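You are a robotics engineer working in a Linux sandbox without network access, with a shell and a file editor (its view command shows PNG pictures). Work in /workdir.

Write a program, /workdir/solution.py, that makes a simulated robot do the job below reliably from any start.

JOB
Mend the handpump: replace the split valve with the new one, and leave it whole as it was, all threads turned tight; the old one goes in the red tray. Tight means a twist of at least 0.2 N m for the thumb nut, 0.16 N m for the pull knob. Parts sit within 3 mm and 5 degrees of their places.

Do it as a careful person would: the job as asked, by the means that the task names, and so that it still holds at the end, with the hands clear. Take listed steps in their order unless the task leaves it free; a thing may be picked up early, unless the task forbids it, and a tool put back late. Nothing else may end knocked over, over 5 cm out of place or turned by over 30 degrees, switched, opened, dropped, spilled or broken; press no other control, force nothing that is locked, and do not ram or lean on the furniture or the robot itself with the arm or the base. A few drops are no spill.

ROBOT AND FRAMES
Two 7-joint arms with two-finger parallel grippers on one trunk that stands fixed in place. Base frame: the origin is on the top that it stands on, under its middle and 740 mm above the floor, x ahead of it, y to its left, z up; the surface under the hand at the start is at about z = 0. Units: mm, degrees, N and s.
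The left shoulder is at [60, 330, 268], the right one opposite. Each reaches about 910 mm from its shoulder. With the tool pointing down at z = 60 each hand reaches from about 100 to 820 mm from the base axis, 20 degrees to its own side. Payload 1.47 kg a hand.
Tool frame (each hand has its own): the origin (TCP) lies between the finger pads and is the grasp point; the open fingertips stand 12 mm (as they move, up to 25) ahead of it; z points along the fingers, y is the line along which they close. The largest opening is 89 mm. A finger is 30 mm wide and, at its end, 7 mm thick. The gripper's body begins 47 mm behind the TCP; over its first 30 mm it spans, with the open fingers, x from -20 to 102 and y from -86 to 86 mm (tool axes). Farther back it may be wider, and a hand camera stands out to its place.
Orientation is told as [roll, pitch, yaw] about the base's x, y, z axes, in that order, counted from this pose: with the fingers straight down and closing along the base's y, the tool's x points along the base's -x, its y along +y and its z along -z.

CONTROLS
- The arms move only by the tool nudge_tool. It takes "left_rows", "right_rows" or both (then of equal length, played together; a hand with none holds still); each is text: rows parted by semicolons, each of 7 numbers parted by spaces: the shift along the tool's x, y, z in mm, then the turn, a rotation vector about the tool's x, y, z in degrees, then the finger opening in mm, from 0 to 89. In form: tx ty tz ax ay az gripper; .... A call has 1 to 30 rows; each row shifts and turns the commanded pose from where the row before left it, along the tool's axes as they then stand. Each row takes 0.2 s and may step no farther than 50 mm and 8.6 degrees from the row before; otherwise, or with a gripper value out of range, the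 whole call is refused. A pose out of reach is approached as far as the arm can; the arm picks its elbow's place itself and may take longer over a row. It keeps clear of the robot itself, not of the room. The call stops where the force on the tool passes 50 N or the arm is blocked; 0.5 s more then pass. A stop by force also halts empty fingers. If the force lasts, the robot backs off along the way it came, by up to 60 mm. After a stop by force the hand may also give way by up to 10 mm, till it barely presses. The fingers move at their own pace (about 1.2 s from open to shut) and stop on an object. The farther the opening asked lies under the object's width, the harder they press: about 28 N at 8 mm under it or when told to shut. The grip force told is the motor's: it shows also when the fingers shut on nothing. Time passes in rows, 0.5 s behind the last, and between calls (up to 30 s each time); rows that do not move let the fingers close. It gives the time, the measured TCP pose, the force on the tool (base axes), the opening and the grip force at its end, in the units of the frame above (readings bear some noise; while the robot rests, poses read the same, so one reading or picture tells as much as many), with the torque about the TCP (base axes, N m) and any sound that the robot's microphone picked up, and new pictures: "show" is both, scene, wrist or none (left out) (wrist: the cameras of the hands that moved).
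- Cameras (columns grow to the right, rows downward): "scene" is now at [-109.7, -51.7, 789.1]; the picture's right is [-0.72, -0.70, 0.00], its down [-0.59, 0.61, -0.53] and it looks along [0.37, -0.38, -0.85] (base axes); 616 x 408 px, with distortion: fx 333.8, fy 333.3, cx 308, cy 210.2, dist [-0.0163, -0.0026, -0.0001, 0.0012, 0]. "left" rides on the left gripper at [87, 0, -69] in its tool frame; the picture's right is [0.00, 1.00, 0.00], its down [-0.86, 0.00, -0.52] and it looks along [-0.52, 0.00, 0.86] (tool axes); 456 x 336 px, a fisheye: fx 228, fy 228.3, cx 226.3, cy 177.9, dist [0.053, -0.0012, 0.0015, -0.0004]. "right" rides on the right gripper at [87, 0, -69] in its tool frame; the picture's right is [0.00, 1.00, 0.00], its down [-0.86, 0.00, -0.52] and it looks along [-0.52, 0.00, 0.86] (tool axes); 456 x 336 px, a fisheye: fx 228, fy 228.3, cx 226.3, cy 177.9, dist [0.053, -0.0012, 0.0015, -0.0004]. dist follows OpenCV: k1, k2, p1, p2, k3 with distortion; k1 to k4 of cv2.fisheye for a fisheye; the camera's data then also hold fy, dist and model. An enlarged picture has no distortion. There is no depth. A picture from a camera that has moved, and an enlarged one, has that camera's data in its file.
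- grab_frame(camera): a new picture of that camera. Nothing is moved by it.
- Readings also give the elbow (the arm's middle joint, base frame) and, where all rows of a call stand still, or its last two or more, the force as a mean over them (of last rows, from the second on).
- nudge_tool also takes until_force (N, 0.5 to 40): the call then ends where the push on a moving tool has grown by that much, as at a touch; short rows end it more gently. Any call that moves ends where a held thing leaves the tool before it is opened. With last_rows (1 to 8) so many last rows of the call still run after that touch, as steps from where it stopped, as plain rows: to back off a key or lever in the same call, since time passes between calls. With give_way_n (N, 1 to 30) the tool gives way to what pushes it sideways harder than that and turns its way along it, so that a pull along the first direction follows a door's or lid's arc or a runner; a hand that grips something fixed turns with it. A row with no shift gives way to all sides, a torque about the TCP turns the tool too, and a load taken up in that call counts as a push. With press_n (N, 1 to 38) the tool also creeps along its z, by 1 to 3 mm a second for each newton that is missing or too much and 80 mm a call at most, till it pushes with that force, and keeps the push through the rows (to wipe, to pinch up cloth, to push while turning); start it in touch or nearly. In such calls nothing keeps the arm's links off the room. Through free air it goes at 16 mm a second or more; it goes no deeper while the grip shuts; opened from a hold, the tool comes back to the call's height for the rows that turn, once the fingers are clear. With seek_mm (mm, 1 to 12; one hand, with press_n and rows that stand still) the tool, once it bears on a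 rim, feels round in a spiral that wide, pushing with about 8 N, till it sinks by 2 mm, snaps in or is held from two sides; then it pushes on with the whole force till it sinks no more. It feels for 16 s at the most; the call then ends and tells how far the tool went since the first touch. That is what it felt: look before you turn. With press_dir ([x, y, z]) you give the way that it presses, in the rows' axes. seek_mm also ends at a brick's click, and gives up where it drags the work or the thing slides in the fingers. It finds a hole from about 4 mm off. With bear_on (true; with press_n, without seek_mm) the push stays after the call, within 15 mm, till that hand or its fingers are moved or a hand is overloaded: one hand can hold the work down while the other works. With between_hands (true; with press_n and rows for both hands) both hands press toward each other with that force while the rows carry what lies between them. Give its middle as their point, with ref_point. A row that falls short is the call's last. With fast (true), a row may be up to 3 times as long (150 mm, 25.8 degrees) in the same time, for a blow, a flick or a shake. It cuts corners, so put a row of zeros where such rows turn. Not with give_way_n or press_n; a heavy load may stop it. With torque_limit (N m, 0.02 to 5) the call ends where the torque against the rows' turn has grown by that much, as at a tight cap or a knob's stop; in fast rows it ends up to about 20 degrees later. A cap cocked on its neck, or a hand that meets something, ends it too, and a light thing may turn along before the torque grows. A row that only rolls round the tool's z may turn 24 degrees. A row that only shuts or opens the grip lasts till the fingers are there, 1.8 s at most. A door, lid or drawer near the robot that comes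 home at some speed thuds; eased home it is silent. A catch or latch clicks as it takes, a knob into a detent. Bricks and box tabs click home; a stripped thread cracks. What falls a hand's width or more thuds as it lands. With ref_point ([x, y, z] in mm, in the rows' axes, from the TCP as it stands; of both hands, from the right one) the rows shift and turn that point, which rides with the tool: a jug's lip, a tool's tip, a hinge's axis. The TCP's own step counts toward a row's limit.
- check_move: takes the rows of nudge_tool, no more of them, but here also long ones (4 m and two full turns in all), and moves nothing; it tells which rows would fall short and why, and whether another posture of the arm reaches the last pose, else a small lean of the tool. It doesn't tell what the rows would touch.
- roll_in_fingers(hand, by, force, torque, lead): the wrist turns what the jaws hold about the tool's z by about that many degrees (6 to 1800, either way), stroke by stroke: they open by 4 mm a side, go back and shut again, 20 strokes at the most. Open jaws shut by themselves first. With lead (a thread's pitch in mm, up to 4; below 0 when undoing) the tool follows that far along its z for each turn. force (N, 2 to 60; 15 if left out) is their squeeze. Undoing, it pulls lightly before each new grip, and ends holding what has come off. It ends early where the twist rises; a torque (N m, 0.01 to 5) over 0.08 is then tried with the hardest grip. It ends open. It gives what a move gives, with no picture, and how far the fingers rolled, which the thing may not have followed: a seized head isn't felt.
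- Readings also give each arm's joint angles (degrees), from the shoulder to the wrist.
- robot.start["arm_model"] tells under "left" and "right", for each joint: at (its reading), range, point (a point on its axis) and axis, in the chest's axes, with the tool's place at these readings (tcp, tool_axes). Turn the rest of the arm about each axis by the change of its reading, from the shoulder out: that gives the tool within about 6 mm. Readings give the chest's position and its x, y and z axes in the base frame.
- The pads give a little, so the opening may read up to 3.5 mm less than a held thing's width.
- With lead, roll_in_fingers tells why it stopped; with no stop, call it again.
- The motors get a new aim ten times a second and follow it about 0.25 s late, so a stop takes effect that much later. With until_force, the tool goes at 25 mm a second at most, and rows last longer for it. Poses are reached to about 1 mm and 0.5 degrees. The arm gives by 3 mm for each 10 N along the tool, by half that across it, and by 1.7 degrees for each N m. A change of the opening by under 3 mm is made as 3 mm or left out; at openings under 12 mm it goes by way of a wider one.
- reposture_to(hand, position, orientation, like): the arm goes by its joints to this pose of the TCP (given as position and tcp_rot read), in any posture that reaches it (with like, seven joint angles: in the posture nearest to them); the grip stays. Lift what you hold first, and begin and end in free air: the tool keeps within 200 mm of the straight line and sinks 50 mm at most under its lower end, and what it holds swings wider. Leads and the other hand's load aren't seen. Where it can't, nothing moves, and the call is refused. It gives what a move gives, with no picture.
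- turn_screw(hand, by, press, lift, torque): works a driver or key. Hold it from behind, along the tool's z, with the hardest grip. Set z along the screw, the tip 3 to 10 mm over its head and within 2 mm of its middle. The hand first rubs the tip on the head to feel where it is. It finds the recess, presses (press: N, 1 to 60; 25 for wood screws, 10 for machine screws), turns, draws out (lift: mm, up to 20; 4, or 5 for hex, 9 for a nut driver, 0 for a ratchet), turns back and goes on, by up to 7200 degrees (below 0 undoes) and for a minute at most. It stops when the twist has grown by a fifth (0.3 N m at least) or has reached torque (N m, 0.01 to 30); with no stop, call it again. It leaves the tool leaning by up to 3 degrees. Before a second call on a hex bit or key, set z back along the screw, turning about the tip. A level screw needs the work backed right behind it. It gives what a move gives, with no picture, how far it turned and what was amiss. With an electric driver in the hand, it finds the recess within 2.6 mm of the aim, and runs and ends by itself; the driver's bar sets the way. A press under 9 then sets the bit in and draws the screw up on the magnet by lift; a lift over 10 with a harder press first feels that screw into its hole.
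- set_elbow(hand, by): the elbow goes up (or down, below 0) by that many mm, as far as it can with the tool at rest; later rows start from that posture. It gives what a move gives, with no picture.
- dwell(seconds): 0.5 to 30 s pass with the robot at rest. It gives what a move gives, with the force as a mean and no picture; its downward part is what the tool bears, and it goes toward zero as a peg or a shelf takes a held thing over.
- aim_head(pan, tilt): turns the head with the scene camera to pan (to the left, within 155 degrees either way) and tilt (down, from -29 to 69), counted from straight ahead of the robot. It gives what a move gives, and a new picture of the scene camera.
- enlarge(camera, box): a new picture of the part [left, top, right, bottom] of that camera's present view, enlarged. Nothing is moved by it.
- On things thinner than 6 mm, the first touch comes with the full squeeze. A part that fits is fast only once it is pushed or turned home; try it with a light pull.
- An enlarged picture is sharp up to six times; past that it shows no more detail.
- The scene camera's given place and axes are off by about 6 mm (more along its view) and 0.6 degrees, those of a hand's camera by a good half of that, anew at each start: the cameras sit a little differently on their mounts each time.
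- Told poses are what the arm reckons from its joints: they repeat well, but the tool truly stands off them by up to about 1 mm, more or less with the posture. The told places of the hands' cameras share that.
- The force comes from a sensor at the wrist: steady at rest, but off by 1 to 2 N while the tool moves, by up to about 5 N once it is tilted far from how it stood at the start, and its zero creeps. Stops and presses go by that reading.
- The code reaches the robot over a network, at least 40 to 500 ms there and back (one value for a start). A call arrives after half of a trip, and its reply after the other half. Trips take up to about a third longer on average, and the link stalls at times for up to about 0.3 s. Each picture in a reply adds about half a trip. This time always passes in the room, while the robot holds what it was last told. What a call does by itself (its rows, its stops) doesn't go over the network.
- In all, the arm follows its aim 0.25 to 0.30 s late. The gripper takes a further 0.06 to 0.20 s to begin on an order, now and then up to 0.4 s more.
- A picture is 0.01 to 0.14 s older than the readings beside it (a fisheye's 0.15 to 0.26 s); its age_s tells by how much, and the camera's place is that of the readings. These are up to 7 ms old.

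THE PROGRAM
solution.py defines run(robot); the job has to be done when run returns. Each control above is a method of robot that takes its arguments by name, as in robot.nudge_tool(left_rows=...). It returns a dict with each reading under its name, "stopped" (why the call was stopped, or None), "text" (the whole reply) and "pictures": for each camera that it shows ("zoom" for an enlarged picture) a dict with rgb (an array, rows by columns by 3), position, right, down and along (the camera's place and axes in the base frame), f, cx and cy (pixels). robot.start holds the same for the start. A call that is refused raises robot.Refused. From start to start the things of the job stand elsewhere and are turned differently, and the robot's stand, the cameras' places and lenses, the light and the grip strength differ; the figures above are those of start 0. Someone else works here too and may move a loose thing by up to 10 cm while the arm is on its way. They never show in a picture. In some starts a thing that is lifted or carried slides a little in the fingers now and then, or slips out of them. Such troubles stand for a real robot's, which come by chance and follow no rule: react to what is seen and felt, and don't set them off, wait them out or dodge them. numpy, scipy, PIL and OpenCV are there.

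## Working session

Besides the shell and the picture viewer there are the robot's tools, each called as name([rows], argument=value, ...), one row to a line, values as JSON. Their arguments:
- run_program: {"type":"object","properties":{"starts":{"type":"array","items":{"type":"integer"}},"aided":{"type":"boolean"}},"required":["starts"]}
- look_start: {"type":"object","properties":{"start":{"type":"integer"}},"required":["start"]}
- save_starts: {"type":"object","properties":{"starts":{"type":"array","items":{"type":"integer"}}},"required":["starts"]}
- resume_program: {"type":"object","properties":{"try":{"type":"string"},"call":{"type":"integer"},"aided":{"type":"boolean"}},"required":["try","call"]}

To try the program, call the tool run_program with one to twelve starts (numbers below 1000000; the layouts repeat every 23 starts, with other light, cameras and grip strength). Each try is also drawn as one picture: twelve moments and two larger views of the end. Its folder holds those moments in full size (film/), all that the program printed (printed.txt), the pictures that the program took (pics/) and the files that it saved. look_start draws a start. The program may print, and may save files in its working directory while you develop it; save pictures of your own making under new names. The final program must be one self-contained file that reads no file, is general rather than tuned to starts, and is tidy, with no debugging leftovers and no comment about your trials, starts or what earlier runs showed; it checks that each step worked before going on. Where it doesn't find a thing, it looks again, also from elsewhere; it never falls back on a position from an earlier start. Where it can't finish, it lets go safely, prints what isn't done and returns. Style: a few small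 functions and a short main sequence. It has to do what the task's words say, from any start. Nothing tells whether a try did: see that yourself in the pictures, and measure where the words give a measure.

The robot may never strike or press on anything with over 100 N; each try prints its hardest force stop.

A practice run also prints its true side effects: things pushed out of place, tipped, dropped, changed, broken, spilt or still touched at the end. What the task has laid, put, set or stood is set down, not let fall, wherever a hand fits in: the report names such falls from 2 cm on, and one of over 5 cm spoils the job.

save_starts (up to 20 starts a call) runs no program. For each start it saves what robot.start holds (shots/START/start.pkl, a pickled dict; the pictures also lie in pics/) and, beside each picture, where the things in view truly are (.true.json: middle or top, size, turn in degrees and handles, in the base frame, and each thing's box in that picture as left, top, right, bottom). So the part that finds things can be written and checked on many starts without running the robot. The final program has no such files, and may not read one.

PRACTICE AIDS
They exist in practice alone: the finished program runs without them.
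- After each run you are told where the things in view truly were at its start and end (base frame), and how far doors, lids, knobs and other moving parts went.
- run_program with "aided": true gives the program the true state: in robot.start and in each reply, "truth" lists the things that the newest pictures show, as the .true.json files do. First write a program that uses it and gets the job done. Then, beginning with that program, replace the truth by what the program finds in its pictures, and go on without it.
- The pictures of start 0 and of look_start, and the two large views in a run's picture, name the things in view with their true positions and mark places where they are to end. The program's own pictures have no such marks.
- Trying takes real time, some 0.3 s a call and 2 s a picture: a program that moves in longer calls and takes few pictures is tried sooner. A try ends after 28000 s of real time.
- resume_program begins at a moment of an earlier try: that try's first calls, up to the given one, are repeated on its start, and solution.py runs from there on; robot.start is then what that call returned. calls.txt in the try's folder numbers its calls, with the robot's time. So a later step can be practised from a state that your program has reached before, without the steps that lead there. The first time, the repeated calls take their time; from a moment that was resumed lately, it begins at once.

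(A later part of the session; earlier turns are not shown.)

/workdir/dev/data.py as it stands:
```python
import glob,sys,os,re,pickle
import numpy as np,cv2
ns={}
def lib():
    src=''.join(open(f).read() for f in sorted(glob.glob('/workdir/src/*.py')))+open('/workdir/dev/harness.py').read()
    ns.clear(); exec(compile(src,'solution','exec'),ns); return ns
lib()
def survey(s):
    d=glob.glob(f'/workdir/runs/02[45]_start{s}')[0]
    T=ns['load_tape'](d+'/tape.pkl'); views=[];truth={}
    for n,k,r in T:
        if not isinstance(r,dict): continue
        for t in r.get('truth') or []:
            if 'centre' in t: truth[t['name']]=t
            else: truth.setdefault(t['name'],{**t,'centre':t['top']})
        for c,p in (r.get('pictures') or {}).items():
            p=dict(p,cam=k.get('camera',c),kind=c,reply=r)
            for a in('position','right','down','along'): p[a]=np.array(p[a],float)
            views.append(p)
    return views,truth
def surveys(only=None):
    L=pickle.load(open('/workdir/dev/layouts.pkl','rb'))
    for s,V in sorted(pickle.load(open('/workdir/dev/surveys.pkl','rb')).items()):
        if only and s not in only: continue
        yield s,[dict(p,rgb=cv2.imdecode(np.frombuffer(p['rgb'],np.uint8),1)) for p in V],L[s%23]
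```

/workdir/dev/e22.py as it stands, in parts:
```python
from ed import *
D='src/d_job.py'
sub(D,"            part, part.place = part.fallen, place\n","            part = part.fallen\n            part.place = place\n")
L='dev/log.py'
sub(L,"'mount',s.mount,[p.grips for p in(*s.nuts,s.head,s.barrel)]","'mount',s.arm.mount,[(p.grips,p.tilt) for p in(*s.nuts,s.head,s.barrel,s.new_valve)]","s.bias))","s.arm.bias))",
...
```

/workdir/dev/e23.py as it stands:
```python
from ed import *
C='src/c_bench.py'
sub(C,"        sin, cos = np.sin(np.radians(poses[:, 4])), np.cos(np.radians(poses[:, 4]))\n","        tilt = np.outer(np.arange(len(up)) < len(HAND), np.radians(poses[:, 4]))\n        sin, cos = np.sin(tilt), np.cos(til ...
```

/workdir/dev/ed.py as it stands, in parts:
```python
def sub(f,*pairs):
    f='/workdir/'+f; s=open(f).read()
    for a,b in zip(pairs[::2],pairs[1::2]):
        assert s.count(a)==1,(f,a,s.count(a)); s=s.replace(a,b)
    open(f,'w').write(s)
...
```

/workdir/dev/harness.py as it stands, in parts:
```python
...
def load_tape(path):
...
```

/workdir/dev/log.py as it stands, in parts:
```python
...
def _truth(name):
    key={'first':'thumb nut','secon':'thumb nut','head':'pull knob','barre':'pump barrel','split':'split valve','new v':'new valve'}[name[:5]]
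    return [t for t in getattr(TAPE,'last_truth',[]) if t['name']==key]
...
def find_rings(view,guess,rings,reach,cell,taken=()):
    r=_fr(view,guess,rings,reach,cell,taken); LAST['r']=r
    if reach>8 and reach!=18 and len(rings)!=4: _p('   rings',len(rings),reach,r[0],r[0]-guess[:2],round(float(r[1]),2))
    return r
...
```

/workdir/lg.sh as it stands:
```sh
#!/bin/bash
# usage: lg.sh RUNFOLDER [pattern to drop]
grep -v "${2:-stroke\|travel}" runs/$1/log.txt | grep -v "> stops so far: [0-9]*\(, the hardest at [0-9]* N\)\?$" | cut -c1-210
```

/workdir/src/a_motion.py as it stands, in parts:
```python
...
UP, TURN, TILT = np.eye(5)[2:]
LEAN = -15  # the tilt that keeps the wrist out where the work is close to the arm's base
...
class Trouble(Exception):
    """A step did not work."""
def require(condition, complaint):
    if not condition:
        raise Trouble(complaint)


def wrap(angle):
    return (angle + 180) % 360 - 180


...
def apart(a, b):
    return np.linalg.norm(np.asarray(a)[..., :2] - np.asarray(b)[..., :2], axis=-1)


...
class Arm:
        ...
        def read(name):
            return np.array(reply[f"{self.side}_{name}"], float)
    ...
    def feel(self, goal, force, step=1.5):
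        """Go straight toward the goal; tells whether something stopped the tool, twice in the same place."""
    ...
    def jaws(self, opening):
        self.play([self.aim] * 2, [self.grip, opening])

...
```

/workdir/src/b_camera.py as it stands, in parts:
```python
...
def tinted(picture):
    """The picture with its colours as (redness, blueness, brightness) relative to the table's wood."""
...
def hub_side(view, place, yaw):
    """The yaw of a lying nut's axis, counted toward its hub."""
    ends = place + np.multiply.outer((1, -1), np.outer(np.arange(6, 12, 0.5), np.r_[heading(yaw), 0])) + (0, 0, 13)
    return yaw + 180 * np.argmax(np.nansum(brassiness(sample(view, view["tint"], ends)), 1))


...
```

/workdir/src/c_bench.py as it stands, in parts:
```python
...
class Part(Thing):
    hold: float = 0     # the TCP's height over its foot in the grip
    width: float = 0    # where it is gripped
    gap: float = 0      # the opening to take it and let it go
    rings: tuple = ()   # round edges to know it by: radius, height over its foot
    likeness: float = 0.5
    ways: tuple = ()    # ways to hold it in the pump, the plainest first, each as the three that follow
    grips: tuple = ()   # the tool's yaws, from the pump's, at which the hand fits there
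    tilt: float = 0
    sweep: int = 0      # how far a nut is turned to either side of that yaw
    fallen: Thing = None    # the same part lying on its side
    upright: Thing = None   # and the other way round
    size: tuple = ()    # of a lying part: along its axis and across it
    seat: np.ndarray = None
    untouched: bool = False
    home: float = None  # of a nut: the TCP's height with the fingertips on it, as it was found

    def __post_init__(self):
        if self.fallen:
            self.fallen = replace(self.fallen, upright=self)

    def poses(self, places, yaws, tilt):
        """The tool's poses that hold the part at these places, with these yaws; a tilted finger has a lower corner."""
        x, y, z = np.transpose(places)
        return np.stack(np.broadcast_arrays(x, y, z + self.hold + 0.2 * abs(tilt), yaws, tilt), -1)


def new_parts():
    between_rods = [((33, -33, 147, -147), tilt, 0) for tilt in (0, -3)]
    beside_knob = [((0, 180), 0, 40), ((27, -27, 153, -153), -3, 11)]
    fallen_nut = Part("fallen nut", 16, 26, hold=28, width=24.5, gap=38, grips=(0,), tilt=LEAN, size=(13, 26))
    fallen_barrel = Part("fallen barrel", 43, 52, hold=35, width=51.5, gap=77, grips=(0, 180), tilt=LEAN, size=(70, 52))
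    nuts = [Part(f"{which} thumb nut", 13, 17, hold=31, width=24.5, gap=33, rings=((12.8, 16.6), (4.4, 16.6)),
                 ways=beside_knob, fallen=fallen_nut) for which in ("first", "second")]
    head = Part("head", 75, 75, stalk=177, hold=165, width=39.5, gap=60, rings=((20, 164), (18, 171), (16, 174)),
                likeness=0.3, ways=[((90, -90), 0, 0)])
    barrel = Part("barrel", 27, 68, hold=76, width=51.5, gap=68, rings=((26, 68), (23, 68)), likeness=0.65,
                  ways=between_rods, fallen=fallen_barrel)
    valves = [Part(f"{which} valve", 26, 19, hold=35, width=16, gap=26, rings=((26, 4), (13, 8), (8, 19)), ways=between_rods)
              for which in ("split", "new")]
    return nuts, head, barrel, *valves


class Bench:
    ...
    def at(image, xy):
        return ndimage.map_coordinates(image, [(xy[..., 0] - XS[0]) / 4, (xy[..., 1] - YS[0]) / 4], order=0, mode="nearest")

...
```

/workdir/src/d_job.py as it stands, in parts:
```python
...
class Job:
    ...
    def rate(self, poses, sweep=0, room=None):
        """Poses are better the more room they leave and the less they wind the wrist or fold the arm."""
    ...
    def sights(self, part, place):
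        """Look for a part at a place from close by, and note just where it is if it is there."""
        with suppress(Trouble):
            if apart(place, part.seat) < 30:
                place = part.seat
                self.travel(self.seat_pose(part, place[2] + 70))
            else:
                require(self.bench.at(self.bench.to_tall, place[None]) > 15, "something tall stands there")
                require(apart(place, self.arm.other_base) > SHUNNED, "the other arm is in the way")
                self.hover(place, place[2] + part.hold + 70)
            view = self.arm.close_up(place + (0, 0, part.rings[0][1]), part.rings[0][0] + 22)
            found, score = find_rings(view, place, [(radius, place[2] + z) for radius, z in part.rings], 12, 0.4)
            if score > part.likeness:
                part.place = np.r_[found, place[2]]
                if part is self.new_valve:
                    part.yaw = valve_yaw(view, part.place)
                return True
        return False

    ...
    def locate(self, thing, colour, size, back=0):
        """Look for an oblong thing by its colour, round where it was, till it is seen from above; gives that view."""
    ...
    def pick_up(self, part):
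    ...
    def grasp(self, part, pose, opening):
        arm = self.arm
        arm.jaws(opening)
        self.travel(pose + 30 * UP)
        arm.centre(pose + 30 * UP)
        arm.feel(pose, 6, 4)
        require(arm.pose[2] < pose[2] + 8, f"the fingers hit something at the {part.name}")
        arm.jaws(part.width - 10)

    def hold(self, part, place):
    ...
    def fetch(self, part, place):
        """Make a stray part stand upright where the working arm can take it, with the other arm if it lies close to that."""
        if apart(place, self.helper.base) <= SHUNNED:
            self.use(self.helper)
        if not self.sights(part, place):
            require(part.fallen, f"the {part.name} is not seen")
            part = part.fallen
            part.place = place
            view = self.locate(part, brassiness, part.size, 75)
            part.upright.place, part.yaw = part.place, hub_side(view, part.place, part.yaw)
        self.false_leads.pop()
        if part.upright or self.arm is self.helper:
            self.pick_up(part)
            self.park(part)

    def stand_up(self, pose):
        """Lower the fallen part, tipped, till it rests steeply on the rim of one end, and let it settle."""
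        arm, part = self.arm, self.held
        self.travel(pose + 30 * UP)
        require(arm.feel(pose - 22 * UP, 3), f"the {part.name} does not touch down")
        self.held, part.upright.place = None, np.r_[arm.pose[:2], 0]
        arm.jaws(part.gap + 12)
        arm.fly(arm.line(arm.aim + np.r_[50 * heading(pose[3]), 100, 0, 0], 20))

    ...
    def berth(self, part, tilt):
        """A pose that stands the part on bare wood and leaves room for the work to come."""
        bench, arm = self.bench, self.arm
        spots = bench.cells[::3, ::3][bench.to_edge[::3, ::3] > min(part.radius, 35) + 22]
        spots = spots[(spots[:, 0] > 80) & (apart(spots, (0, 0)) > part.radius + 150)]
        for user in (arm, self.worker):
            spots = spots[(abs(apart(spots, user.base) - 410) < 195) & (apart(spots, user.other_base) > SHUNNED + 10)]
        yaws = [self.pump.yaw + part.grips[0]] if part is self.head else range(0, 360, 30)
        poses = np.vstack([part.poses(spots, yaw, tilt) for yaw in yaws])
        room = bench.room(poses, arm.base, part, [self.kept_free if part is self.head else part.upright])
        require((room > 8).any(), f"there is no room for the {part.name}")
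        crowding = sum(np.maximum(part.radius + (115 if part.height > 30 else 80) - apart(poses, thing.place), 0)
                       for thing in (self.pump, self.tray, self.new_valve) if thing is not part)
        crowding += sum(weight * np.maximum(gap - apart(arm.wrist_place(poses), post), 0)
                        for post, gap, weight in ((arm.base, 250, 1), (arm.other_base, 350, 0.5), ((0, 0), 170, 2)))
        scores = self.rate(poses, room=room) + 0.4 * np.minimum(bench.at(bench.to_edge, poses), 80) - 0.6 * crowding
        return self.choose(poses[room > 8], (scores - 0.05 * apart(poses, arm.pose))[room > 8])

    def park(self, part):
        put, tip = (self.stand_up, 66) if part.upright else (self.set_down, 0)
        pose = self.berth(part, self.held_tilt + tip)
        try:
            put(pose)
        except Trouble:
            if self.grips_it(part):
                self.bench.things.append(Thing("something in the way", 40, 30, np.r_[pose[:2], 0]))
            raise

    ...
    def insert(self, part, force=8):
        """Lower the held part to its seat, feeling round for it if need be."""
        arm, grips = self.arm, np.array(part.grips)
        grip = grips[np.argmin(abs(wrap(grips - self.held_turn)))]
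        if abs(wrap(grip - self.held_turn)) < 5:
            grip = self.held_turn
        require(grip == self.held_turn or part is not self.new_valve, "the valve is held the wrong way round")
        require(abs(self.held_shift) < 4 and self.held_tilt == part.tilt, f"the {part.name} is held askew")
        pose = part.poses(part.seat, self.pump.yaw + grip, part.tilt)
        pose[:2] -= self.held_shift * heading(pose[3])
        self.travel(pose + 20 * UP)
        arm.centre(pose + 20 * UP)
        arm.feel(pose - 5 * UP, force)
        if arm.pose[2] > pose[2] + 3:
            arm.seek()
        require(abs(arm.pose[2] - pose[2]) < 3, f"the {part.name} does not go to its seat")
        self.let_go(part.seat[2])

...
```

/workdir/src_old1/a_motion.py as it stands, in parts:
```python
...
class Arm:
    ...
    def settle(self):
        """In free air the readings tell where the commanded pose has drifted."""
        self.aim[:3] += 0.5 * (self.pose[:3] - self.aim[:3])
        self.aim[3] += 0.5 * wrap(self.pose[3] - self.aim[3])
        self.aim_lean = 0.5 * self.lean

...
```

```bash
cd /workdir; cat > dev/slips.py <<'E'
import sys,glob,pickle; import numpy as np
def tape(p):
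    with open(p,'rb') as f:
        while True:
            try: yield pickle.load(f)
            except EOFError: return
for d in sorted(glob.glob('/workdir/runs/0[2-9]*')):
    if d.split('/')[-1]<sys.argv[1]: continue
    try: txt=open(d+'/log.txt').read()
    except: continue
    if 'left the tool' not in txt: continue
    H=[]
    for i,(n,k,r) in enumerate(tape(d+'/tape.pkl')):
        if not isinstance(r,dict) or n!='nudge_tool': continue
        side='right' if 'right_rows' in k else 'left'
        H.append((r['t'],np.array(r[side+'_position']),r[side+'_width'],r[side+'_finger_force'],len(k[side+'_rows'].split(';'))))
        if r['stopped'] and 'left the tool' in r['stopped']:
            j=len(H)-2
            while j>0 and H[j][3]>8 and abs(H[j][2]-H[-2][2])<3: j-=1
            g=H[j+1]
            print(d[14:],i,'w',H[-2][2],'F',H[-2][3],'grasp',g[1].round(),'prev',H[-2][1].round(),'slip',H[-1][1].round(),'dt',round(H[-1][0]-g[0],1),'calls',len(H)-j-2,r['stopped'][11:17],'/',H[-1][4])
E
python3 dev/slips.py 026 | head -50
```

```text
026_start0 132 w 23.6 F 23.3 grasp [ 213. -242.  178.] prev [ 212. -242.  206.] slip [ 213. -242.  266.] dt 159.5 calls 60 row 4  / 4
027_start0 143 w 25.2 F 27.5 grasp [ 214. -242.  178.] prev [ 492. -249.  279.] slip [ 491. -249.  161.] dt 170.4 calls 63 row 14 / 26
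027_start0 346 w 15.6 F 26.2 grasp [ 251. -476.   35.] prev [ 176. -204.  220.] slip [ 176. -205.  136.] dt 12.4 calls 3 row 11 / 17
028_start25 225 w 25.2 F 27.5 grasp [179.  82. 178.] prev [180.  82. 209.] slip [280. -92. 268.] dt 141.8 calls 58 row 13 / 19
028_start25 283 w 39.2 F 23.1 grasp [180.  30. 208.] prev [180.  30. 208.] slip [180.  30. 252.] dt 3.8 calls 2 row 11 / 30
028_start25 348 w 15.5 F 26.6 grasp [180.  30.  59.] prev [180.  30.  59.] slip [180.  31.  74.] dt 1.8 calls 1 row 6  / 6
028_start25 471 w 15.5 F 25.6 grasp [ 492. -236.   35.] prev [ 492. -236.   51.] slip [ 492. -235.  203.] dt 3.9 calls 2 row 7  / 24
028_start25 492 w 15.9 F 22.2 grasp [ 491. -237.   35.] prev [180.  30. 229.] slip [181.  31. 115.] dt 12.7 calls 3 row 14 / 18
028_start26 274 w 52.1 F 27.3 grasp [135. -35. 105.] prev [135. -35. 120.] slip [135. -35. 230.] dt 4.5 calls 2 row 6  / 18
028_start43 227 w 25.2 F 26.8 grasp [120. -82. 178.] prev [119. -83. 208.] slip [ 292. -105.  267.] dt 160.3 calls 58 row 12 / 12
037_start43 148 w 25.2 F 26.5 grasp [120.  22. 178.] prev [276.  88. 268.] slip [276.  88. 135.] dt 163.8 calls 59 row 15 / 25
037_start43 321 w 15.5 F 26.8 grasp [120. -30.  59.] prev [119. -30.  74.] slip [120. -29. 173.] dt 4.9 calls 2 row 5  / 17
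039_start71 144 w 25.2 F 27.5 grasp [180. -22. 178.] prev [180. -22. 208.] slip [188. -22. 268.] dt 138.9 calls 58 row 6  / 19
039_start71 168 w 24.8 F 27.4 grasp [181. -21. 185.] prev [180. -22. 207.] slip [191. -21. 268.] dt 8.9 calls 5 row 6  / 19
039_start71 316 w 25.2 F 27.6 grasp [180.  82. 178.] prev [180.  82. 208.] slip [417. -42. 269.] dt 145.4 calls 60 row 19 / 19
039_start82 230 w 25.2 F 27.6 grasp [120. -82. 178.] prev [275.  29. 268.] slip [276.  28. 171.] dt 161.4 calls 59 row 12 / 25
039_start88 278 w 52.1 F 27.8 grasp [  63. -106.  105.] prev [  64. -106.  120.] slip [263. 137. 259.] dt 6.3 calls 2 row 19 / 19
039_start91 221 w 23.6 F 24.1 grasp [120. -82. 178.] prev [119. -82. 208.] slip [120. -82. 265.] dt 138.6 calls 58 row 5  / 16
041_start25 299 w 15.5 F 26.4 grasp [181.  30.  59.] prev [180.  30.  74.] slip [180.  30. 212.] dt 4.0 calls 2 row 7  / 18
041_start5 278 w 51.8 F 27.5 grasp [ 176. -204.  104.] prev [ 177. -205.  120.] slip [ 176. -204.  209.] dt 4.0 calls 2 row 5  / 26
041_start71 230 w 25.2 F 27.8 grasp [180.  82. 178.] prev [181.  82. 208.] slip [181.  82. 264.] dt 138.4 calls 58 row 4  / 19
041_start71 633 w 24.8 F 25.4 grasp [336. -68.  31.] prev [336. -69.  46.] slip [264. -37. 266.] dt 6.1 calls 2 row 18 / 25
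041_start91 589 w 25.2 F 28.0 grasp [288. -68.  31.] prev [288. -68.  31.] slip [289. -68.  46.] dt 2.0 calls 1 row 6  / 6
043_start18 225 w 25.2 F 27.2 grasp [120. -82. 178.] prev [120. -82. 208.] slip [122. -81. 268.] dt 142.8 calls 58 row 5  / 22
043_start18 249 w 24.8 F 26.7 grasp [120. -82. 186.] prev [120. -82. 207.] slip [122. -81. 268.] dt 8.9 calls 5 row 5  / 22
043_start18 428 w 52.1 F 27.7 grasp [ 300. -188.   76.] prev [ 300. -188.   76.] slip [ 300. -188.   92.] dt 1.9 calls 1 row 6  / 6
043_start22 229 w 25.2 F 27.6 grasp [121. -80. 178.] prev [288. 125. 267.] slip [288. 124. 251.] dt 142.3 calls 59 row 3  / 25
```

```bash
cd /workdir; cat dev/pic.py; ./lg.sh 043_start15 "stroke\|travel\|  feel 183\|bears\|tuck" | grep -n "DROPPED\|locate\|not seen\|brass\|patch\|stood\|rings 2 12" | cut -c1-170 | head -40; python3 dev/pic.py 4 300 043_start13:168,496,610,644 043_start2:158,509,622,658
```

```text
import sys; sys.path.insert(0,'/workdir/dev')
from data import *
# usage: pic.py COLS SIZE run:call[,call] ...
cols,size=int(sys.argv[1]),int(sys.argv[2]); ims=[]
for a in sys.argv[3:]:
    d,idx=a.split(':'); T=ns['load_tape']('/workdir/runs/'+d+'/tape.pkl')
    for i in idx.split(','):
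        p=list(T[int(i)][2]['pictures'].values())[0]['rgb']; k=size/max(p.shape[:2])
        im=np.zeros((size,size,3),np.uint8); q=cv2.resize(p,None,fx=k,fy=k)[:size,:size]; im[:q.shape[0],:q.shape[1]]=q
        ims.append(cv2.putText(im,d[9:]+':'+i,(3,16),0,.55,(255,255,0),1))
while len(ims)%cols: ims.append(ims[0]*0)
cv2.imwrite('/workdir/view/a.png',np.vstack([np.hstack(ims[i:i+cols]) for i in range(0,len(ims),cols)])[...,::-1])
4:  94.0 #69 locate new valve [297.2 -60.    0. ] err [0.2  0.02] yaw 161 161.0 tilt 0
14: 469.8 #233 DROPPED second thumb nut [  94.2  -66.4  268.9 -107.1    0. ]
15: 480.6 #242    rings 2 12 [ 95.1 -72.3] [ 0.9 -5.9] 0.15
16: 480.6 #242 not seen second thumb nut [ 94.2 -66.4   0. ]
18: 490.3 #253    rings 2 12 [  90.2 -108.7] [-10.5   5.1] 0.22
19: 490.3 #253 not seen second thumb nut [ 100.7 -113.8    0. ]
21: 507.1 #264    rings 2 12 [137.7 -77. ] [-12.2 -12.2] 0.17
22: 507.1 #264 not seen second thumb nut [149.9 -64.8   0. ]
24: 522.1 #275    rings 2 12 [ 52.9 -62.5] [-9.  -8.4] 0.13
25: 522.1 #275 not seen second thumb nut [ 61.9 -54.1   0. ]
27: 568.4 #300 brass at [-149.7 -411.8    0. ]
28: 589.8 #307    rings 2 12 [-141.9 -403.4] [7.8 8.5] 0.24
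29: 589.8 #307 not seen second thumb nut [-149.7 -411.8    0. ]
30: 598.2 #313 patch fallen nut [-147.3 -408.5    0. ] 160 [([-149.0, -408.0, 12.0], 71.0, 90), ([240.0, -139.0, 8.0], 7.0, 0)]
33: 641.9 #332 stood up [ 252.  -224.    38.2  330.    51. ]
35: 650.3 #339    rings 2 12 [ 241.7 -218.8] [-10.5   5.4] 0.77
36: 650.3 #339 locate second thumb nut [ 241.7 -218.8    0. ] err [-0.26 -0.78] yaw 45 -143.0 tilt 0
47: 770.9 #405 DROPPED barrel [ 78.5 -83.8 259.6 -99.7   0. ]
48: 783.7 #413    rings 2 12 [ 63.3 -94.2] [-0.1 12.2] 0.07
49: 783.7 #413 not seen barrel [ 78.5 -83.8   0. ]
51: 796.3 #423    rings 2 12 [ 63.4 -94.2] [-0.  12.2] 0.08
52: 796.3 #423 not seen barrel [ 69.5 -86.8   0. ]
54: 816.9 #434    rings 2 12 [ 62.6 -94.2] [-0.7 12.2] 0.07
55: 816.9 #434 not seen barrel [ 44.4 -98.8   0. ]
57: 836.4 #445    rings 2 12 [ 62.6 -94.2] [-0.8 12.2] 0.07
58: 836.4 #445 not seen barrel [  85.  -108.8    0. ]
60: 881.5 #470 brass at [ 353.3 -170.     0. ]
61: 903.9 #478    rings 2 12 [ 355.5 -158.3] [ 2.1 11.7] 0.16
62: 903.9 #478 not seen barrel [ 353.3 -170.     0. ]
63: 909.4 #488 patch fallen barrel [ 333.6 -163.2    0. ] 150 [([334.0, -164.0, 25.0], 63.0, 89)]
66: 957.2 #511 stood up [ 240.  -212.    45.2  330.    51. ]
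68: 963.9 #517    rings 2 12 [ 244.4 -220.4] [ 3.5 -7.7] 0.9
69: 963.9 #517 locate barrel [ 244.4 -220.4    0. ] err [-0.62 -0.42] yaw 45 165.0 tilt 180
75:1023.0 #553 patch tray [260. 120.   0.] 45 [([262.0, 120.0, 12.0], 45.0, 0)]
78:1047.0 #568 patch tray [260.5 119.7   0. ] 45 [([262.0, 120.0, 12.0], 45.0, 0)]
80:1066.1 #578 locate new valve [296.3 -59.9   0. ] err [-0.67  0.08] yaw 161 161.0 tilt 0
85:1121.7 #605 locate new valve [  63.4 -106.2   24. ] err [ 0.39 -1.25] yaw 43 45.0 tilt 0
86:1135.2 #615    rings 2 12 [179.9   4.1] [-0.36  0.29] 0.87
87:1135.2 #615 locate barrel [179.9   4.1   0. ] err [-0.06  0.15] yaw 123 -117.0 tilt 180
92:1193.5 #651 locate head [456.8  29.5   0. ] err [-0.15  0.45] yaw 46 46.0 tilt 1
```

```bash
cd /workdir; cat src/b_camera.py
```

```text
# ---------------------------------------------------------------- pictures

def project(view, points):
    """Pixel (column, row) of points in the base frame; far outside the picture for points behind the camera."""
    x, y, z = np.moveaxis((points - view["position"]) @ np.array([view["right"], view["down"], view["along"]]).T, -1, 0)
    k = view.get("dist", np.zeros(5))
    if view.get("model") == "fisheye":
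        radius = np.hypot(x, y) + 1e-9
        angle = np.arctan2(radius, z)
        scale = angle * np.polyval([k[3], k[2], k[1], k[0], 1], np.minimum(angle, 1.4) ** 2) / radius
        u, v = x * scale, y * scale
    else:
        u, v = x / np.maximum(z, 1e-3), y / np.maximum(z, 1e-3)
        square = np.minimum(u * u + v * v, 2)
        scale = np.polyval([k[4], k[1], k[0], 1], square)
        u, v = (u * scale + 2 * k[2] * u * v + k[3] * (square + 2 * u * u),
                v * scale + 2 * k[3] * u * v + k[2] * (square + 2 * v * v))
    return np.stack([view["cx"] + view["f"] * u, view["cy"] + view.get("fy", view["f"]) * v], -1)


def tinted(picture):
    """The picture with its colours as (redness, blueness, brightness) relative to the table's wood."""
    view = dict(picture, position=np.array(picture["position"], float))
    red, green, blue = np.moveaxis(np.log(picture["rgb"].astype(np.float32) + 4), -1, 0)
    tint = np.dstack([red - green, blue - green, (red + green + blue) / 3])
    pixels = tint[::2, ::2].reshape(-1, 3)
    ahead = sample(view, tint, plane(np.arange(-20, 260, 5.0), np.arange(-220, 220, 5.0), 0)).reshape(-1, 3)
    warm = ahead[(ahead[:, 0] > 0.18) & (ahead[:, 0] < 0.75) & (ahead[:, 1] < -0.15)]
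    wood = np.median(warm, 0) if len(warm) > 1000 else np.float32([0.35, -0.4, np.median(pixels[:, 2])])
    for reach in (0.12, 0.09, 0.07):
        near = np.hypot(*(pixels[:, :2] - wood[:2]).T) < reach
        if near.mean() > 0.01:
            wood = np.median(pixels[near], 0)
    view["tint"] = tint - wood
    return view


def sample(view, image, points):
    """The image's values at points of the base frame, given as an array of rows and columns; NaN outside it."""
    where = project(view, points).astype(np.float32)
    return cv2.remap(image, where, None, cv2.INTER_LINEAR, borderMode=cv2.BORDER_CONSTANT, borderValue=(np.nan,) * 3)


def plane(xs, ys, z):
    return np.stack(np.broadcast_arrays(xs[:, None], ys[None, :], z), -1)


def bare_wood(view):
    """1 where the picture shows the bare table top."""
    red, blue, bright = np.moveaxis(cv2.GaussianBlur(view["tint"], (0, 0), 0.8), -1, 0)
    wood = (abs(red + 0.02) < 0.13) & (blue > -0.17) & (blue < 0.2) & (bright > -1.1) & (bright < 0.7)
    return ndimage.binary_opening(ndimage.binary_closing(wood), iterations=2).astype(np.float32)


def fused(views, xs, ys, z=5):
    """The colours of a level plane by the vote of the views. Grey, as of the robot in the way, has no vote."""
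    colours = np.array([sample(view, view["tint"], plane(xs, ys, z)) for view in views])
    colours[(colours[..., 0] < -0.15) & (colours[..., 0] > -0.48) & (colours[..., 1] > 0.15)] = np.nan
    colours[:, np.isfinite(colours[..., 0]).sum(0) < min(2, len(views))] = (-0.35, 0.4, 0)
    return np.nanmedian(colours, 0)


def greenness(colours):
    return np.exp(-0.5 * (((colours - (-0.63, 0.15, -0.3)) / (0.15, 0.25, 0.7)) ** 2).sum(-1))


def redness(colours):
    return np.exp(-0.5 * (((colours - (0.6, 0.2, -0.1)) / (0.2, 0.2, 0.6)) ** 2).sum(-1))


def brassiness(colours):
    """Brass is yellower than the wood, in its gleam as in its shade."""
    red, blue = colours[..., 0], colours[..., 1]
    return np.clip((-red - blue - 0.15) / 0.2, 0, 1) * (blue < 0.05) * (red > -0.42)


def brass_map(views):
    """For each cell of the table, the share of the views that show brass there."""
    votes = np.array([brassiness(sample(view, view["tint"], plane(XS, YS, 10))) for view in views])
    return ndimage.gaussian_filter(np.nansum(votes, 0) / np.maximum(np.isfinite(votes).sum(0), 3), 2)


def peak(scores, xs, ys):
    """The place of the highest score, between the cells, and that score."""
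    i, j = np.unravel_index(np.argmax(scores), scores.shape)
    place = []
    for line, k, axis in ((scores[:, j], i, xs), (scores[i], j, ys)):
        before, top, after = line[np.clip([k - 1, k, k + 1], 0, len(line) - 1)]
        place.append(axis[k] + (axis[1] - axis[0]) * 0.5 * (after - before) / (2 * top - before - after + 1e-9))
    return np.array(place), scores[i, j]


def find_patch(image, xs, ys, size):
    """The rectangle of this size that stands out most in the image: place, turn of its first side, contrast."""
    half = np.array(size) / 2 / (xs[1] - xs[0])
    reach = np.arange(-int(np.hypot(*half)) - 5, int(np.hypot(*half)) + 6)
    offsets, best = plane(reach, reach, 0)[..., :2], (None, 0, -1)
    for turn in range(0, 180, 5):
        beyond = np.maximum(abs(offsets @ heading(turn)) - half[0], abs(offsets @ heading(turn + 90)) - half[1])
        inside, around = np.clip(0.5 - 0.8 * beyond, 0, 1), np.clip(2 - 0.8 * abs(beyond - 2.5), 0, 1)
        kernel = inside / inside.sum() - around / around.sum()
        place, score = peak(cv2.filter2D(image.astype(np.float32), -1, kernel, borderType=cv2.BORDER_CONSTANT), xs, ys)
        if score > best[2]:
            best = place, turn, score
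    return best


def hub_side(view, place, yaw):
    """The yaw of a lying nut's axis, counted toward its hub."""
    ends = place + np.multiply.outer((1, -1), np.outer(np.arange(6, 12, 0.5), np.r_[heading(yaw), 0])) + (0, 0, 13)
    return yaw + 180 * np.argmax(np.nansum(brassiness(sample(view, view["tint"], ends)), 1))


def find_rings(view, guess, rings, reach, cell, taken=()):
    """Where level circles (radius, height and, if off the axis, x and y) best fit the view's edges, and how well (0 to 1)."""
    steps, total = int(reach / cell), 0
    for radius, z, *offset in rings:
        rim = int(radius / cell) + 3
        xs, ys = np.add.outer(guess[:2] + (offset or 0), np.arange(-steps - rim, steps + rim + 1) * cell)
        patch = sample(view, view["tint"], plane(xs, ys, z))
        along_x, along_y = np.nan_to_num(np.gradient(cv2.GaussianBlur(patch * (1.5, 1.5, 1), (0, 0), 1), axis=(0, 1)))
        edges = ((along_x + 1j * along_y) ** 2).sum(-1) / ((along_x ** 2 + along_y ** 2).sum(-1) + 0.04 ** 2)
        offset = np.add.outer(np.arange(-rim, rim + 1), 1j * np.arange(-rim, rim + 1))
        ring = np.exp(-0.5 * ((abs(offset) - radius / cell) / 0.8) ** 2)
        total += signal.fftconvolve(edges, ring * np.exp(-2j * np.angle(offset)) / ring.sum(), "valid").real
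    xs, ys = np.add.outer(guess[:2], np.arange(-steps, steps + 1) * cell)
    for place in taken:
        total[apart(plane(xs, ys, 0), place) < 20] = 0
    return peak(total / len(rings), xs, ys)


def remounted(view, mount, bias=0):
    """The view with its camera shifted and turned, in its own axes, by the six numbers of the mount."""
    axes = np.array([view["right"], view["down"], view["along"]])
    right, down, along = Rotation.from_rotvec(mount[3:], degrees=True).as_matrix() @ axes
    return dict(view, position=view["position"] + mount[:3] @ axes + bias, right=right, down=down, along=along)


def on_pump(pump, along, across=0):
    """A place given along the line of the pump's tie rods and across it; the pump is (x, y, yaw)."""
    return pump[:2] + along * heading(pump[2]) + across * heading(pump[2] + 90)


def fit_pump(views, pump):
    """The pump's place and the hand camera's mount, from its nuts and foot bolts seen from several sides."""
    nuts = [(along, 0, [(12.8, 163.6), (4.4, 164.2)]) for along in (-ROD_SPAN, ROD_SPAN)]
    bolts = [(along, across, [(5.3, 13.6)]) for along, across in FOOT_BOLTS]
    fit = np.r_[pump, np.zeros(6)]

    def misfit(guess):
        errors = [(project(remounted(view, guess[3:]), np.r_[on_pump(guess, along, across), z]) - pixel)
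                  * (view["position"][2] - z) / view["f"] for view, along, across, z, pixel in seen]
        return np.r_[np.ravel(errors) / 0.4, guess[3:6] / 4, guess[6:] / 0.4]

    for marks, reach in ((nuts, 18), (nuts + bolts, 6), (nuts + bolts, 2.5)):
        seen = []
        for view in views:
            true_view = remounted(view, fit[3:])
            for along, across, rings in marks:
                place, score = find_rings(true_view, on_pump(fit, along, across), rings, reach, 0.4)
                if score > 0.5:
                    seen.append((view, along, across, rings[0][1], project(true_view, np.r_[place, rings[0][1]])))
        fit = optimize.least_squares(misfit, fit, loss="soft_l1").x
    require((abs(misfit(fit)[:-6]).reshape(-1, 2).max(1) < 3).sum() >= 7, "the pump's nuts and bolts are not seen")
    return fit[:3], fit[3:]


def spout_side(views, pump):
    """The pump's yaw, counted so that its spout points a quarter turn clockwise from it."""
    green = []
    for side in (-1, 1):
        spout = np.array([[np.r_[on_pump(pump, along, side * across), 118] for across in range(48, 70, 3)]
                          for along in (-3, 0, 3)])
        seen = [greenness(sample(view, view["tint"], spout)).mean() for view in views]
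        green.append(np.nansum(np.square(seen)))
    return pump[2] + 180 * np.argmax(green)


def valve_yaw(view, place):
    """A valve's yaw, told by the gap in the thin dark cut round its flap."""
    points = place[:2] + np.arange(15.5, 21.5, 0.25)[:, None, None] * heading(np.arange(360))
    bright = sample(view, view["tint"], np.dstack([points, np.full(points.shape[:2], place[2] + 4)]))[..., 2]
    cut = np.nan_to_num(np.minimum(bright[:-8], bright[8:]) - bright[4:-4]).max(0)
    cut = np.clip(cut / np.median(cut), 0.3, 0.6)
    return np.argmin(ndimage.gaussian_filter1d(cut, 30, mode="wrap")) - 90


def ear_holes(view, guess, z):
    """The middle and the yaw (x, y, yaw) of the hanging head, from the holes in its ears, under those of the guide plate."""
    pairs = [np.outer((-ROD_SPAN, ROD_SPAN), heading(guess[2] + turn)) for turn in range(-24, 25, 2)]
    fits = [find_rings(view, guess, [(5.25, z + up, *ear) for ear in ears for up in (0, 36.5)], 12, 1) for ears in pairs]
    best = np.argmax([score for _, score in fits])
    (first, second), scores = zip(*(find_rings(view, fits[best][0] + ear, [(5.25, z)], 3.5, 0.3) for ear in pairs[best]))
    scale, camera = 2 * ROD_SPAN / apart(first, second), view["position"][:2]
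    require(min(scores) > 0.35 and abs(scale - 1) < 0.05, "the holes in the head's ears are not seen")
    return np.r_[camera + ((first + second) / 2 - camera) * scale, guess[2] + wrap(bearing(second - first) - guess[2])]
```

View /workdir/view/a.png

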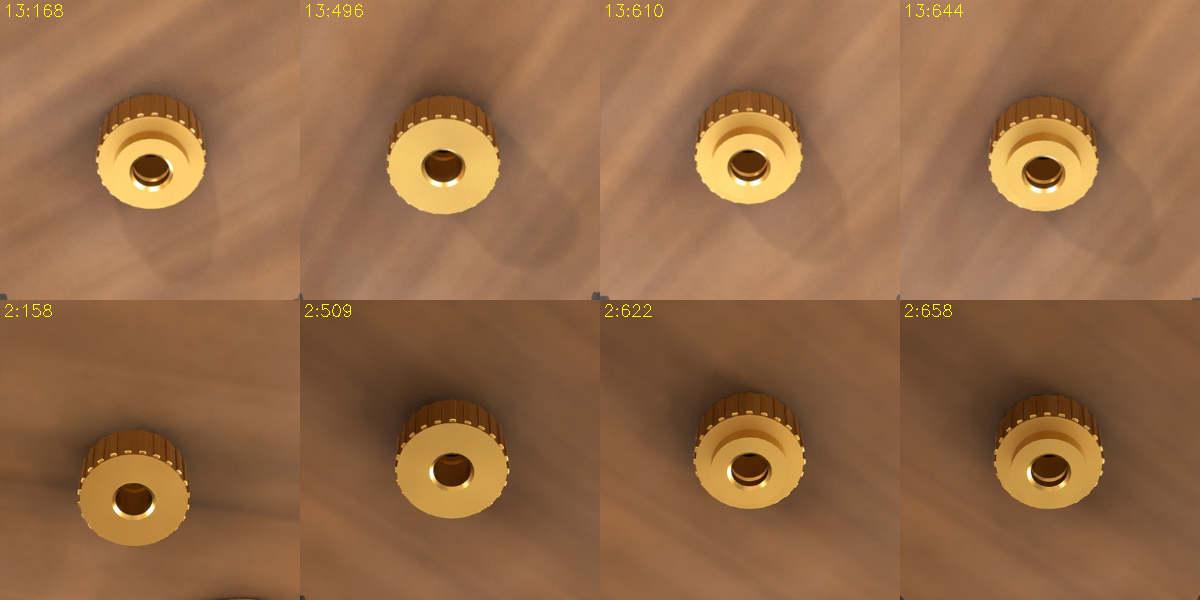

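```bash
cd /workdir; cat > dev/c16.py <<'E'
import sys,glob,re; sys.path.insert(0,'/workdir/dev')
from data import *
globals().update(ns)
H={'up':((12.8,16.6),(4.4,16.6)),'inv':((12.8,12.6),(8.5,16.6),(4.4,16.6)),'inv2':((12.8,12.6),(4.4,16.6)),'hub':((8.5,16.6),)}
out=[]
for d in sorted(glob.glob('/workdir/runs/04[13]_*'))+sorted(glob.glob('/workdir/runs/039_*')):
    L=[(int(m[1]),np.array(m[2].split(),float)) for m in re.finditer(r'#(\d+) locate \w+ thumb nut \[([^\]]*)\]',open(d+'/log.txt').read())]
    L=[(i,p) for i,p in L if p[2]<5]
    if not L: continue
    T=load_tape(d+'/tape.pkl')
    for i,p in L:
        v=tinted(T[i][2]['pictures']['zoom']); out.append((d[14:],i,p,{k:x for k,x in v.items() if k!='rgb'}))
pickle.dump([(d,i,p,dict(v,tint=v['tint'].astype(np.float16))) for d,i,p,v in out],open('/workdir/dev/nutviews.pkl','wb'))
R=np.array([[find_rings(v,p,r,6,0.4)[1] for r in H.values()] for d,i,p,v in out])
for k in np.argsort(R[:,0]-R[:,2])[:26]: print(out[k][0],out[k][1],R[k].round(2),(R[k,2]-R[k,0]).round(2))
print(len(R),R.min(0).round(2),R.max(0).round(2))
E
python3 dev/c16.py 2>&1 | head -30; ./lg.sh 043_start17 "stroke\|travel\|  feel\|bears\|tuck\|rings" | grep -A22 "let go split" | cut -c1-150
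```

```text
043_start13 644 [0.63 0.6  0.74 0.46] 0.1
043_start13 610 [0.63 0.59 0.73 0.46] 0.1
043_start13 168 [0.62 0.58 0.72 0.48] 0.1
043_start2 589 [0.68 0.62 0.77 0.47] 0.09
043_start15 937 [0.64 0.6  0.72 0.48] 0.08
043_start15 844 [0.65 0.6  0.73 0.49] 0.08
043_start15 998 [0.66 0.59 0.73 0.47] 0.08
043_start15 878 [0.65 0.59 0.72 0.48] 0.07
043_start15 970 [0.66 0.6  0.73 0.49] 0.07
043_start2 583 [0.7  0.62 0.76 0.46] 0.07
043_start2 658 [0.69 0.61 0.75 0.46] 0.06
043_start15 906 [0.66 0.6  0.72 0.47] 0.06
043_start2 622 [0.69 0.6  0.74 0.45] 0.05
043_start15 808 [0.66 0.55 0.7  0.45] 0.04
043_start15 814 [0.65 0.54 0.69 0.45] 0.04
039_start82 583 [0.51 0.28 0.43 0.34] -0.09
041_start71 653 [0.65 0.33 0.5  0.35] -0.16
041_start88 491 [0.74 0.38 0.58 0.42] -0.16
041_start88 602 [0.74 0.39 0.58 0.43] -0.16
043_start22 238 [0.69 0.35 0.53 0.4 ] -0.16
041_start26 501 [0.65 0.33 0.48 0.34] -0.17
039_start71 671 [0.66 0.33 0.49 0.34] -0.17
043_start6 170 [0.87 0.46 0.69 0.46] -0.18
043_start6 189 [0.87 0.46 0.68 0.46] -0.18
041_start81 463 [0.7  0.34 0.52 0.4 ] -0.18
041_start81 575 [0.72 0.36 0.54 0.4 ] -0.19
79 [0.51 0.28 0.43 0.33] [0.88 0.62 0.77 0.49]
 907.1 #456 let go split valve [ 184.8  -51.3   39.9 -140.2   -3. ] dz 4.9 w 15.6 F [-0.2 -1.1  0.3] phi -26 J [ -6.  -9. 160.]
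 913.7 #463 patch tray [184.7 -51.7   0. ] 145 [([185.0, -52.0, 12.0], 148.0, 0)]
 929.3 #472 locate new valve [ 179.4 -223.8    0. ] err [-0.61  0.21] yaw -153 -152.0 tilt 0
 942.4 #480 !! pick_up the fingers missed the new valve
 950.3 #488 not seen new valve [ 179.4 -223.8    0. ]
 965.4 #499 locate new valve [ 200.1 -276.2    0. ] err [-0.91 -0.21] yaw -149 -147.0 tilt 0
 981.7 #511 took new valve [ 201.  -276.2   52.8 -160.1  -15. ] w 15.6 shift 0.22 F [ 0.2 -1.1 -0.7]
 998.9 #518 let go new valve [251.9 123.4  38.4 179.7 -15. ] dz 3.4 w 15.6 F [ 0.3 -1.2  0.2] phi -67 J [ 29. -28. 115.]
1006.8 #526 locate new valve [252.2 123.2   0. ] err [ 0.18 -0.8 ] yaw -169 -168.0 tilt 0
1018.2 #535 took new valve [ 252.5  123.3   50.3 -119.9   -3. ] w 15.6 shift -0.01 F [ 0.1 -1.  -1. ]
1027.1 #541 let go new valve [ 252.3  124.5   34.8 -179.9   -3. ] dz -0.2 w 15.6 F [-0.2 -0.9  0.6] phi -67 J [ 24. -16. 122.]
1034.8 #549 locate new valve [252.4 124.2   0. ] err [-0.61  0.17] yaw 133 132.0 tilt 0
1051.5 #561 took new valve [252.1 124.1  50.7 -14.4  -3. ] w 15.6 shift 0.24 F [ 0.  -0.3 -0.9]
1071.5 #569 let go new valve [  64.2 -176.1   59.  -102.6   -3. ] dz 0.0 w 15.6 F [-0.1 -0.4  0.2] phi -11 J [-106.  -78.  181.]
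1080.3 #576 locate new valve [  63.6 -177.7   24. ] err [-0.43 -0.73] yaw 45 44.0 tilt 0
1094.6 #586 locate barrel [359.6  28.4   0. ] err [-0.44 -0.6 ] yaw 57 57.0 tilt 0
1110.3 #598 took barrel [359.5  28.3  92.2 -89.9  -3. ] w 51.9 shift -0.1 F [-0.1 -0.8 -2.7]
1132.5 #608 let go barrel [  63.9 -176.5  104.9 -102.    -3. ] dz 0.9 w 51.9 F [ 0.3 -0.5 -2.7] phi -11 J [-77. -37. 181.]
1146.2 #619 locate head [ 358.5 -113.4    0. ] err [-0.54 -0.42] yaw 45 45.0 tilt 1
1165.7 #633 took head [ 358.3 -113.9  184.6  134.7    0. ] w 39.2 shift 0.51 F [ 0.3 -0.5 -8.3]
1201.7 #668  thread_head True [ 2.  -2.4]
1222.3 #680  wind (0.24, 60) True 0.28 127.3
1223.1 #681 let go head [  63.6 -176.9  208.1  134.4    0. ] dz 0.1 w 39.6 F [-0.1 -0.3  2.7] phi -134 J [-79.  18. 167.]
```

```bash
cd /workdir; ./lg.sh 043_start6 "stroke\|bears\|tuck\|rings" | grep -A14 "DROPPED" | cut -c1-150; ./lg.sh 043_start11 "stroke\|bears\|tuck\|rings\|travel" | grep -A16 "DROPPED second" | cut -c1-150; grep -h "DROPPED" runs/043_start{1,3,18,22}/log.txt
```

```text
 255.4 #150 DROPPED first thumb nut [ 288.7   99.8  268.  -115.3    0. ]
 255.4 #150 !! travel let fall on purpose
 270.4 #157  travel [288.7  99.8 101.  242.    0. ] J [ 86.  15. -25. 123.   9.  45.  -6.]
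 270.4 #159 not seen first thumb nut [288.7  99.8   0. ]
 273.5 #162  travel [288.7  99.8 340.  242.    0. ] J [ 84.   2. -23.  96.   1.  82.  -0.]
 286.2 #168  travel [206.   29.2 101.  247.9   0. ] J [ 91.  -4. -23. 144.  -2.  40.   2.]
 286.2 #170 locate first thumb nut [205.6  27.8   0. ] err [-1.4 -2.2] yaw 45 7.0 tilt 0
 291.7 #175  travel [205.6  27.8  61.  225.1   0. ] J [ 89.   3. -21. 146.   2.  32.  21.]
 297.9 #181   feel 31.0 6 True 47.7 F [ 0.6 -0.6  1.3]
 297.9 #181 !! pick_up the fingers hit something at the first thumb nut
 304.6 #187  travel [205.6  27.8 101.  247.9   0. ] J [ 87.  -4. -19. 144.  -2.  39.   1.]
 304.6 #189 locate first thumb nut [206.   27.9   0. ] err [-1.  -2.1] yaw 45 7.0 tilt 0
 309.9 #194  travel [206.   27.9  61.  225.1   0. ] J [ 85.   2. -17. 146.   1.  32.  22.]
 316.2 #200   feel 31.0 6 True 47.4 F [-0.2 -0.8  2.3]
 316.2 #200 !! pick_up the fingers hit something at the first thumb nut
 495.8 #261 DROPPED second thumb nut [ 295.4   57.8  267.8 -126.2    0. ]
 510.9 #270 not seen second thumb nut [295.4  57.8   0. ]
 520.9 #281 not seen second thumb nut [171.3   5.1   0. ]
 575.4 #317 rest left [ 61.5 690.5 431.  -90.4   0. ]
 575.4 #317 brass at [ 7.8 80.6  0. ]
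 594.7 #325 not seen second thumb nut [ 7.8 80.6  0. ]
 601.3 #333 patch fallen nut [ 8.6 77.4  0. ] 55 [([12.0, 82.0, 12.0], 84.0, 39), ([395.0, 173.0, 8.0], 36.0, 0)]
 601.3 #337 !! pick_up the arm cannot reach the place
 601.3 #337 !! fetch the arm cannot reach the place
 601.3 #337 !! recover the arm cannot reach the place
 612.8 #347 not seen second thumb nut [ 8.6 77.4  0. ]
 624.0 #360 not seen second thumb nut [ 9.4 78.6  0. ]
 628.6 #365 not seen second thumb nut [-37.6  88.    0. ]
 636.3 #371 not seen second thumb nut [-57.9  83.7   0. ]
 677.9 #396 rest left [ 61.  690.2 430.8 -90.3   0. ]
 677.9 #396 brass at [ 8.5 79.7  0. ]
 697.4 #404 not seen second thumb nut [ 8.5 79.7  0. ]
 467.8 #225 DROPPED second thumb nut [ 218.3 -240.   278.3  175.     0. ]
 631.2 #304 DROPPED barrel [ 456.8 -469.1  278.9  145.7    0. ]
 282.5 #150 DROPPED first thumb nut [391.  -12.5 267.2 158.3   0. ]
 340.5 #188 DROPPED first thumb nut [394.4 -12.8  66.1 180.    0. ]
 564.3 #296 DROPPED second thumb nut [ 197.7 -139.3  268.1 -126.2    0. ]
 841.9 #449 DROPPED barrel [ 270.3 -170.   264.2  120.8    0. ]
 666.2 #358 DROPPED new valve [224.3  47.8 161.8 121.    0. ]
 796.9 #446 DROPPED barrel [ 300.  -117.1  264.4  119.8    0. ]
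```

```bash
cd /workdir; cp -r src dev/src_043; python3 - <<'E'
import sys; sys.path.insert(0,'dev')
from ed import *
sub('src/c_bench.py',
'''    fallen: Thing = None    # the same part lying on its side
    upright: Thing = None   # and the other way round
    size: tuple = ()    # of a lying part: along its axis and across it
''','''    fallen: Thing = None    # the same part lying on its side
    inverted: Thing = None  # and lying upside down
    upright: Thing = None   # of those two: the part as it should stand
    tip: int = 0        # of those two: how far the hand tips it to set it down
    size: tuple = ()    # of a part on its side: along its axis and across it
''',
'''        if self.fallen:
            self.fallen = replace(self.fallen, upright=self)
''','''        self.fallen, self.inverted = (form and replace(form, upright=self) for form in (self.fallen, self.inverted))
''',
'''grips=(0,), tilt=LEAN, size=(13, 26))''','''grips=(0,), tilt=LEAN, tip=66, size=(13, 26))
    inverted_nut = Part("upside-down nut", 16, 17, hold=28, width=24.5, gap=38, grips=range(0, 360, 20), tilt=LEAN, tip=81,
                        rings=((12.8, 12.6), (4.4, 16.6)))''',
'''grips=(0, 180), tilt=LEAN, size=(70, 52))''','''grips=(0, 180), tilt=LEAN, tip=66, size=(70, 52))''',
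'ways=beside_knob, fallen=fallen_nut)','ways=beside_knob, fallen=fallen_nut, inverted=inverted_nut)')
sub('src/b_camera.py','''def remounted(''','''def fit_part(view, place, part):
    """Just where a part stands near this place, and how like it the thing there looks."""
    return find_rings(view, place, [(radius, place[2] + z) for radius, z in part.rings], 12, 0.4)


def remounted(''')
sub('src/d_job.py',
'''            if apart(place, part.seat) < 30:
''','''            if not part.upright and apart(place, part.seat) < 30:
''',
'''            found, score = find_rings(view, place, [(radius, place[2] + z) for radius, z in part.rings], 12, 0.4)
            if score > part.likeness:
''','''            found, score = fit_part(view, place, part)
            if score > part.likeness and not (part.inverted and score < fit_part(view, place, part.inverted)[1] + 0.04):
''',
'''        require(arm.pose[2] < pose[2] + 8, f"the fingers hit something at the {part.name}")
        arm.jaws(part.width - 10)
''','''        if arm.pose[2] > pose[2] + 8:
            part.yaw += 50 * (part in self.nuts)
            raise Trouble(f"the fingers hit something at the {part.name}")
        arm.jaws(part.width - 10)
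''',
'''        if not self.sights(part, place):
            require(part.fallen, f"the {part.name} is not seen")
            part = part.fallen
            part.place = place
            view = self.locate(part, brassiness, part.size, 75)
            part.upright.place, part.yaw = part.place, hub_side(view, part.place, part.yaw)
        self.false_leads.pop()
        if part.upright or self.arm is self.helper:
            self.pick_up(part)
            self.park(part)
''','''        stray = next((form for form in (part, part.inverted) if form and self.sights(form, place)), part.fallen)
        require(stray, f"the {part.name} is not seen")
        if stray is part.fallen:
            stray.place = place
            view = self.locate(stray, brassiness, stray.size, 75)
            stray.yaw = hub_side(view, stray.place, stray.yaw)
        part.place = stray.place
        self.false_leads.pop()
        if stray is not part or self.arm is self.helper:
            self.pick_up(stray)
            self.park(stray)
''',
'''"""Make a stray part stand upright where the working arm can take it, with the other arm if it lies close to that."""''',
'''"""Bring a stray part to the working arm, with the other if it lies close to that, and a quarter turn nearer to upright."""''',
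'''"""Lower the fallen part, tipped, till it rests steeply on the rim of one end, and let it settle."""''',
'''"""Lower the tipped part till it rests on its rim, and let it settle."""''',
'''        put, tip = (self.stand_up, 66) if part.upright else (self.set_down, 0)
        pose = self.berth(part, self.held_tilt + tip)
        try:
            put(pose)
''','''        pose = self.berth(part, min(self.held_tilt + part.tip, 66))
        try:
            (self.stand_up if part.tip else self.set_down)(pose)
''',
'''        scores = self.rate(poses, room=room) + 0.4 * np.minimum(bench.at(bench.to_edge, poses), 80) - 0.6 * crowding
''','''        regrip = wrap(part.grips[0] - self.held_turn) / 2 if part is self.new_valve else 0
        scores = self.rate(poses + regrip * TURN, abs(regrip), room) + 0.4 * np.minimum(bench.at(bench.to_edge, poses), 80)
''',
'''(scores - 0.05 * apart(poses, arm.pose))[room > 8])''','''(scores - 0.6 * crowding - 0.05 * apart(poses, arm.pose))[room > 8])''',
'''        arm.feel(pose - 5 * UP, force)
''','''        require(arm.feel(pose - 5 * UP, force), f"the {part.name} finds no seat")
''')
sub('dev/log.py',"'new v':'new valve'}","'new v':'new valve','upsid':'thumb nut'}")
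E
cd dev; python3 mock.py 2>&1 | tail -3; awk 'length>130' ../src/*.py | cut -c1-60
```

```text
The pump is mended.
465 {'first thumb nut': 147.0, 'second thumb nut': 147.0}
        return np.hypot(apart(self.wrist_place(pose), self.b
        bench.mark_tall([(self.pump.place, 110), (self.tray.
        """Bring a stray part to the working arm, with the o
```

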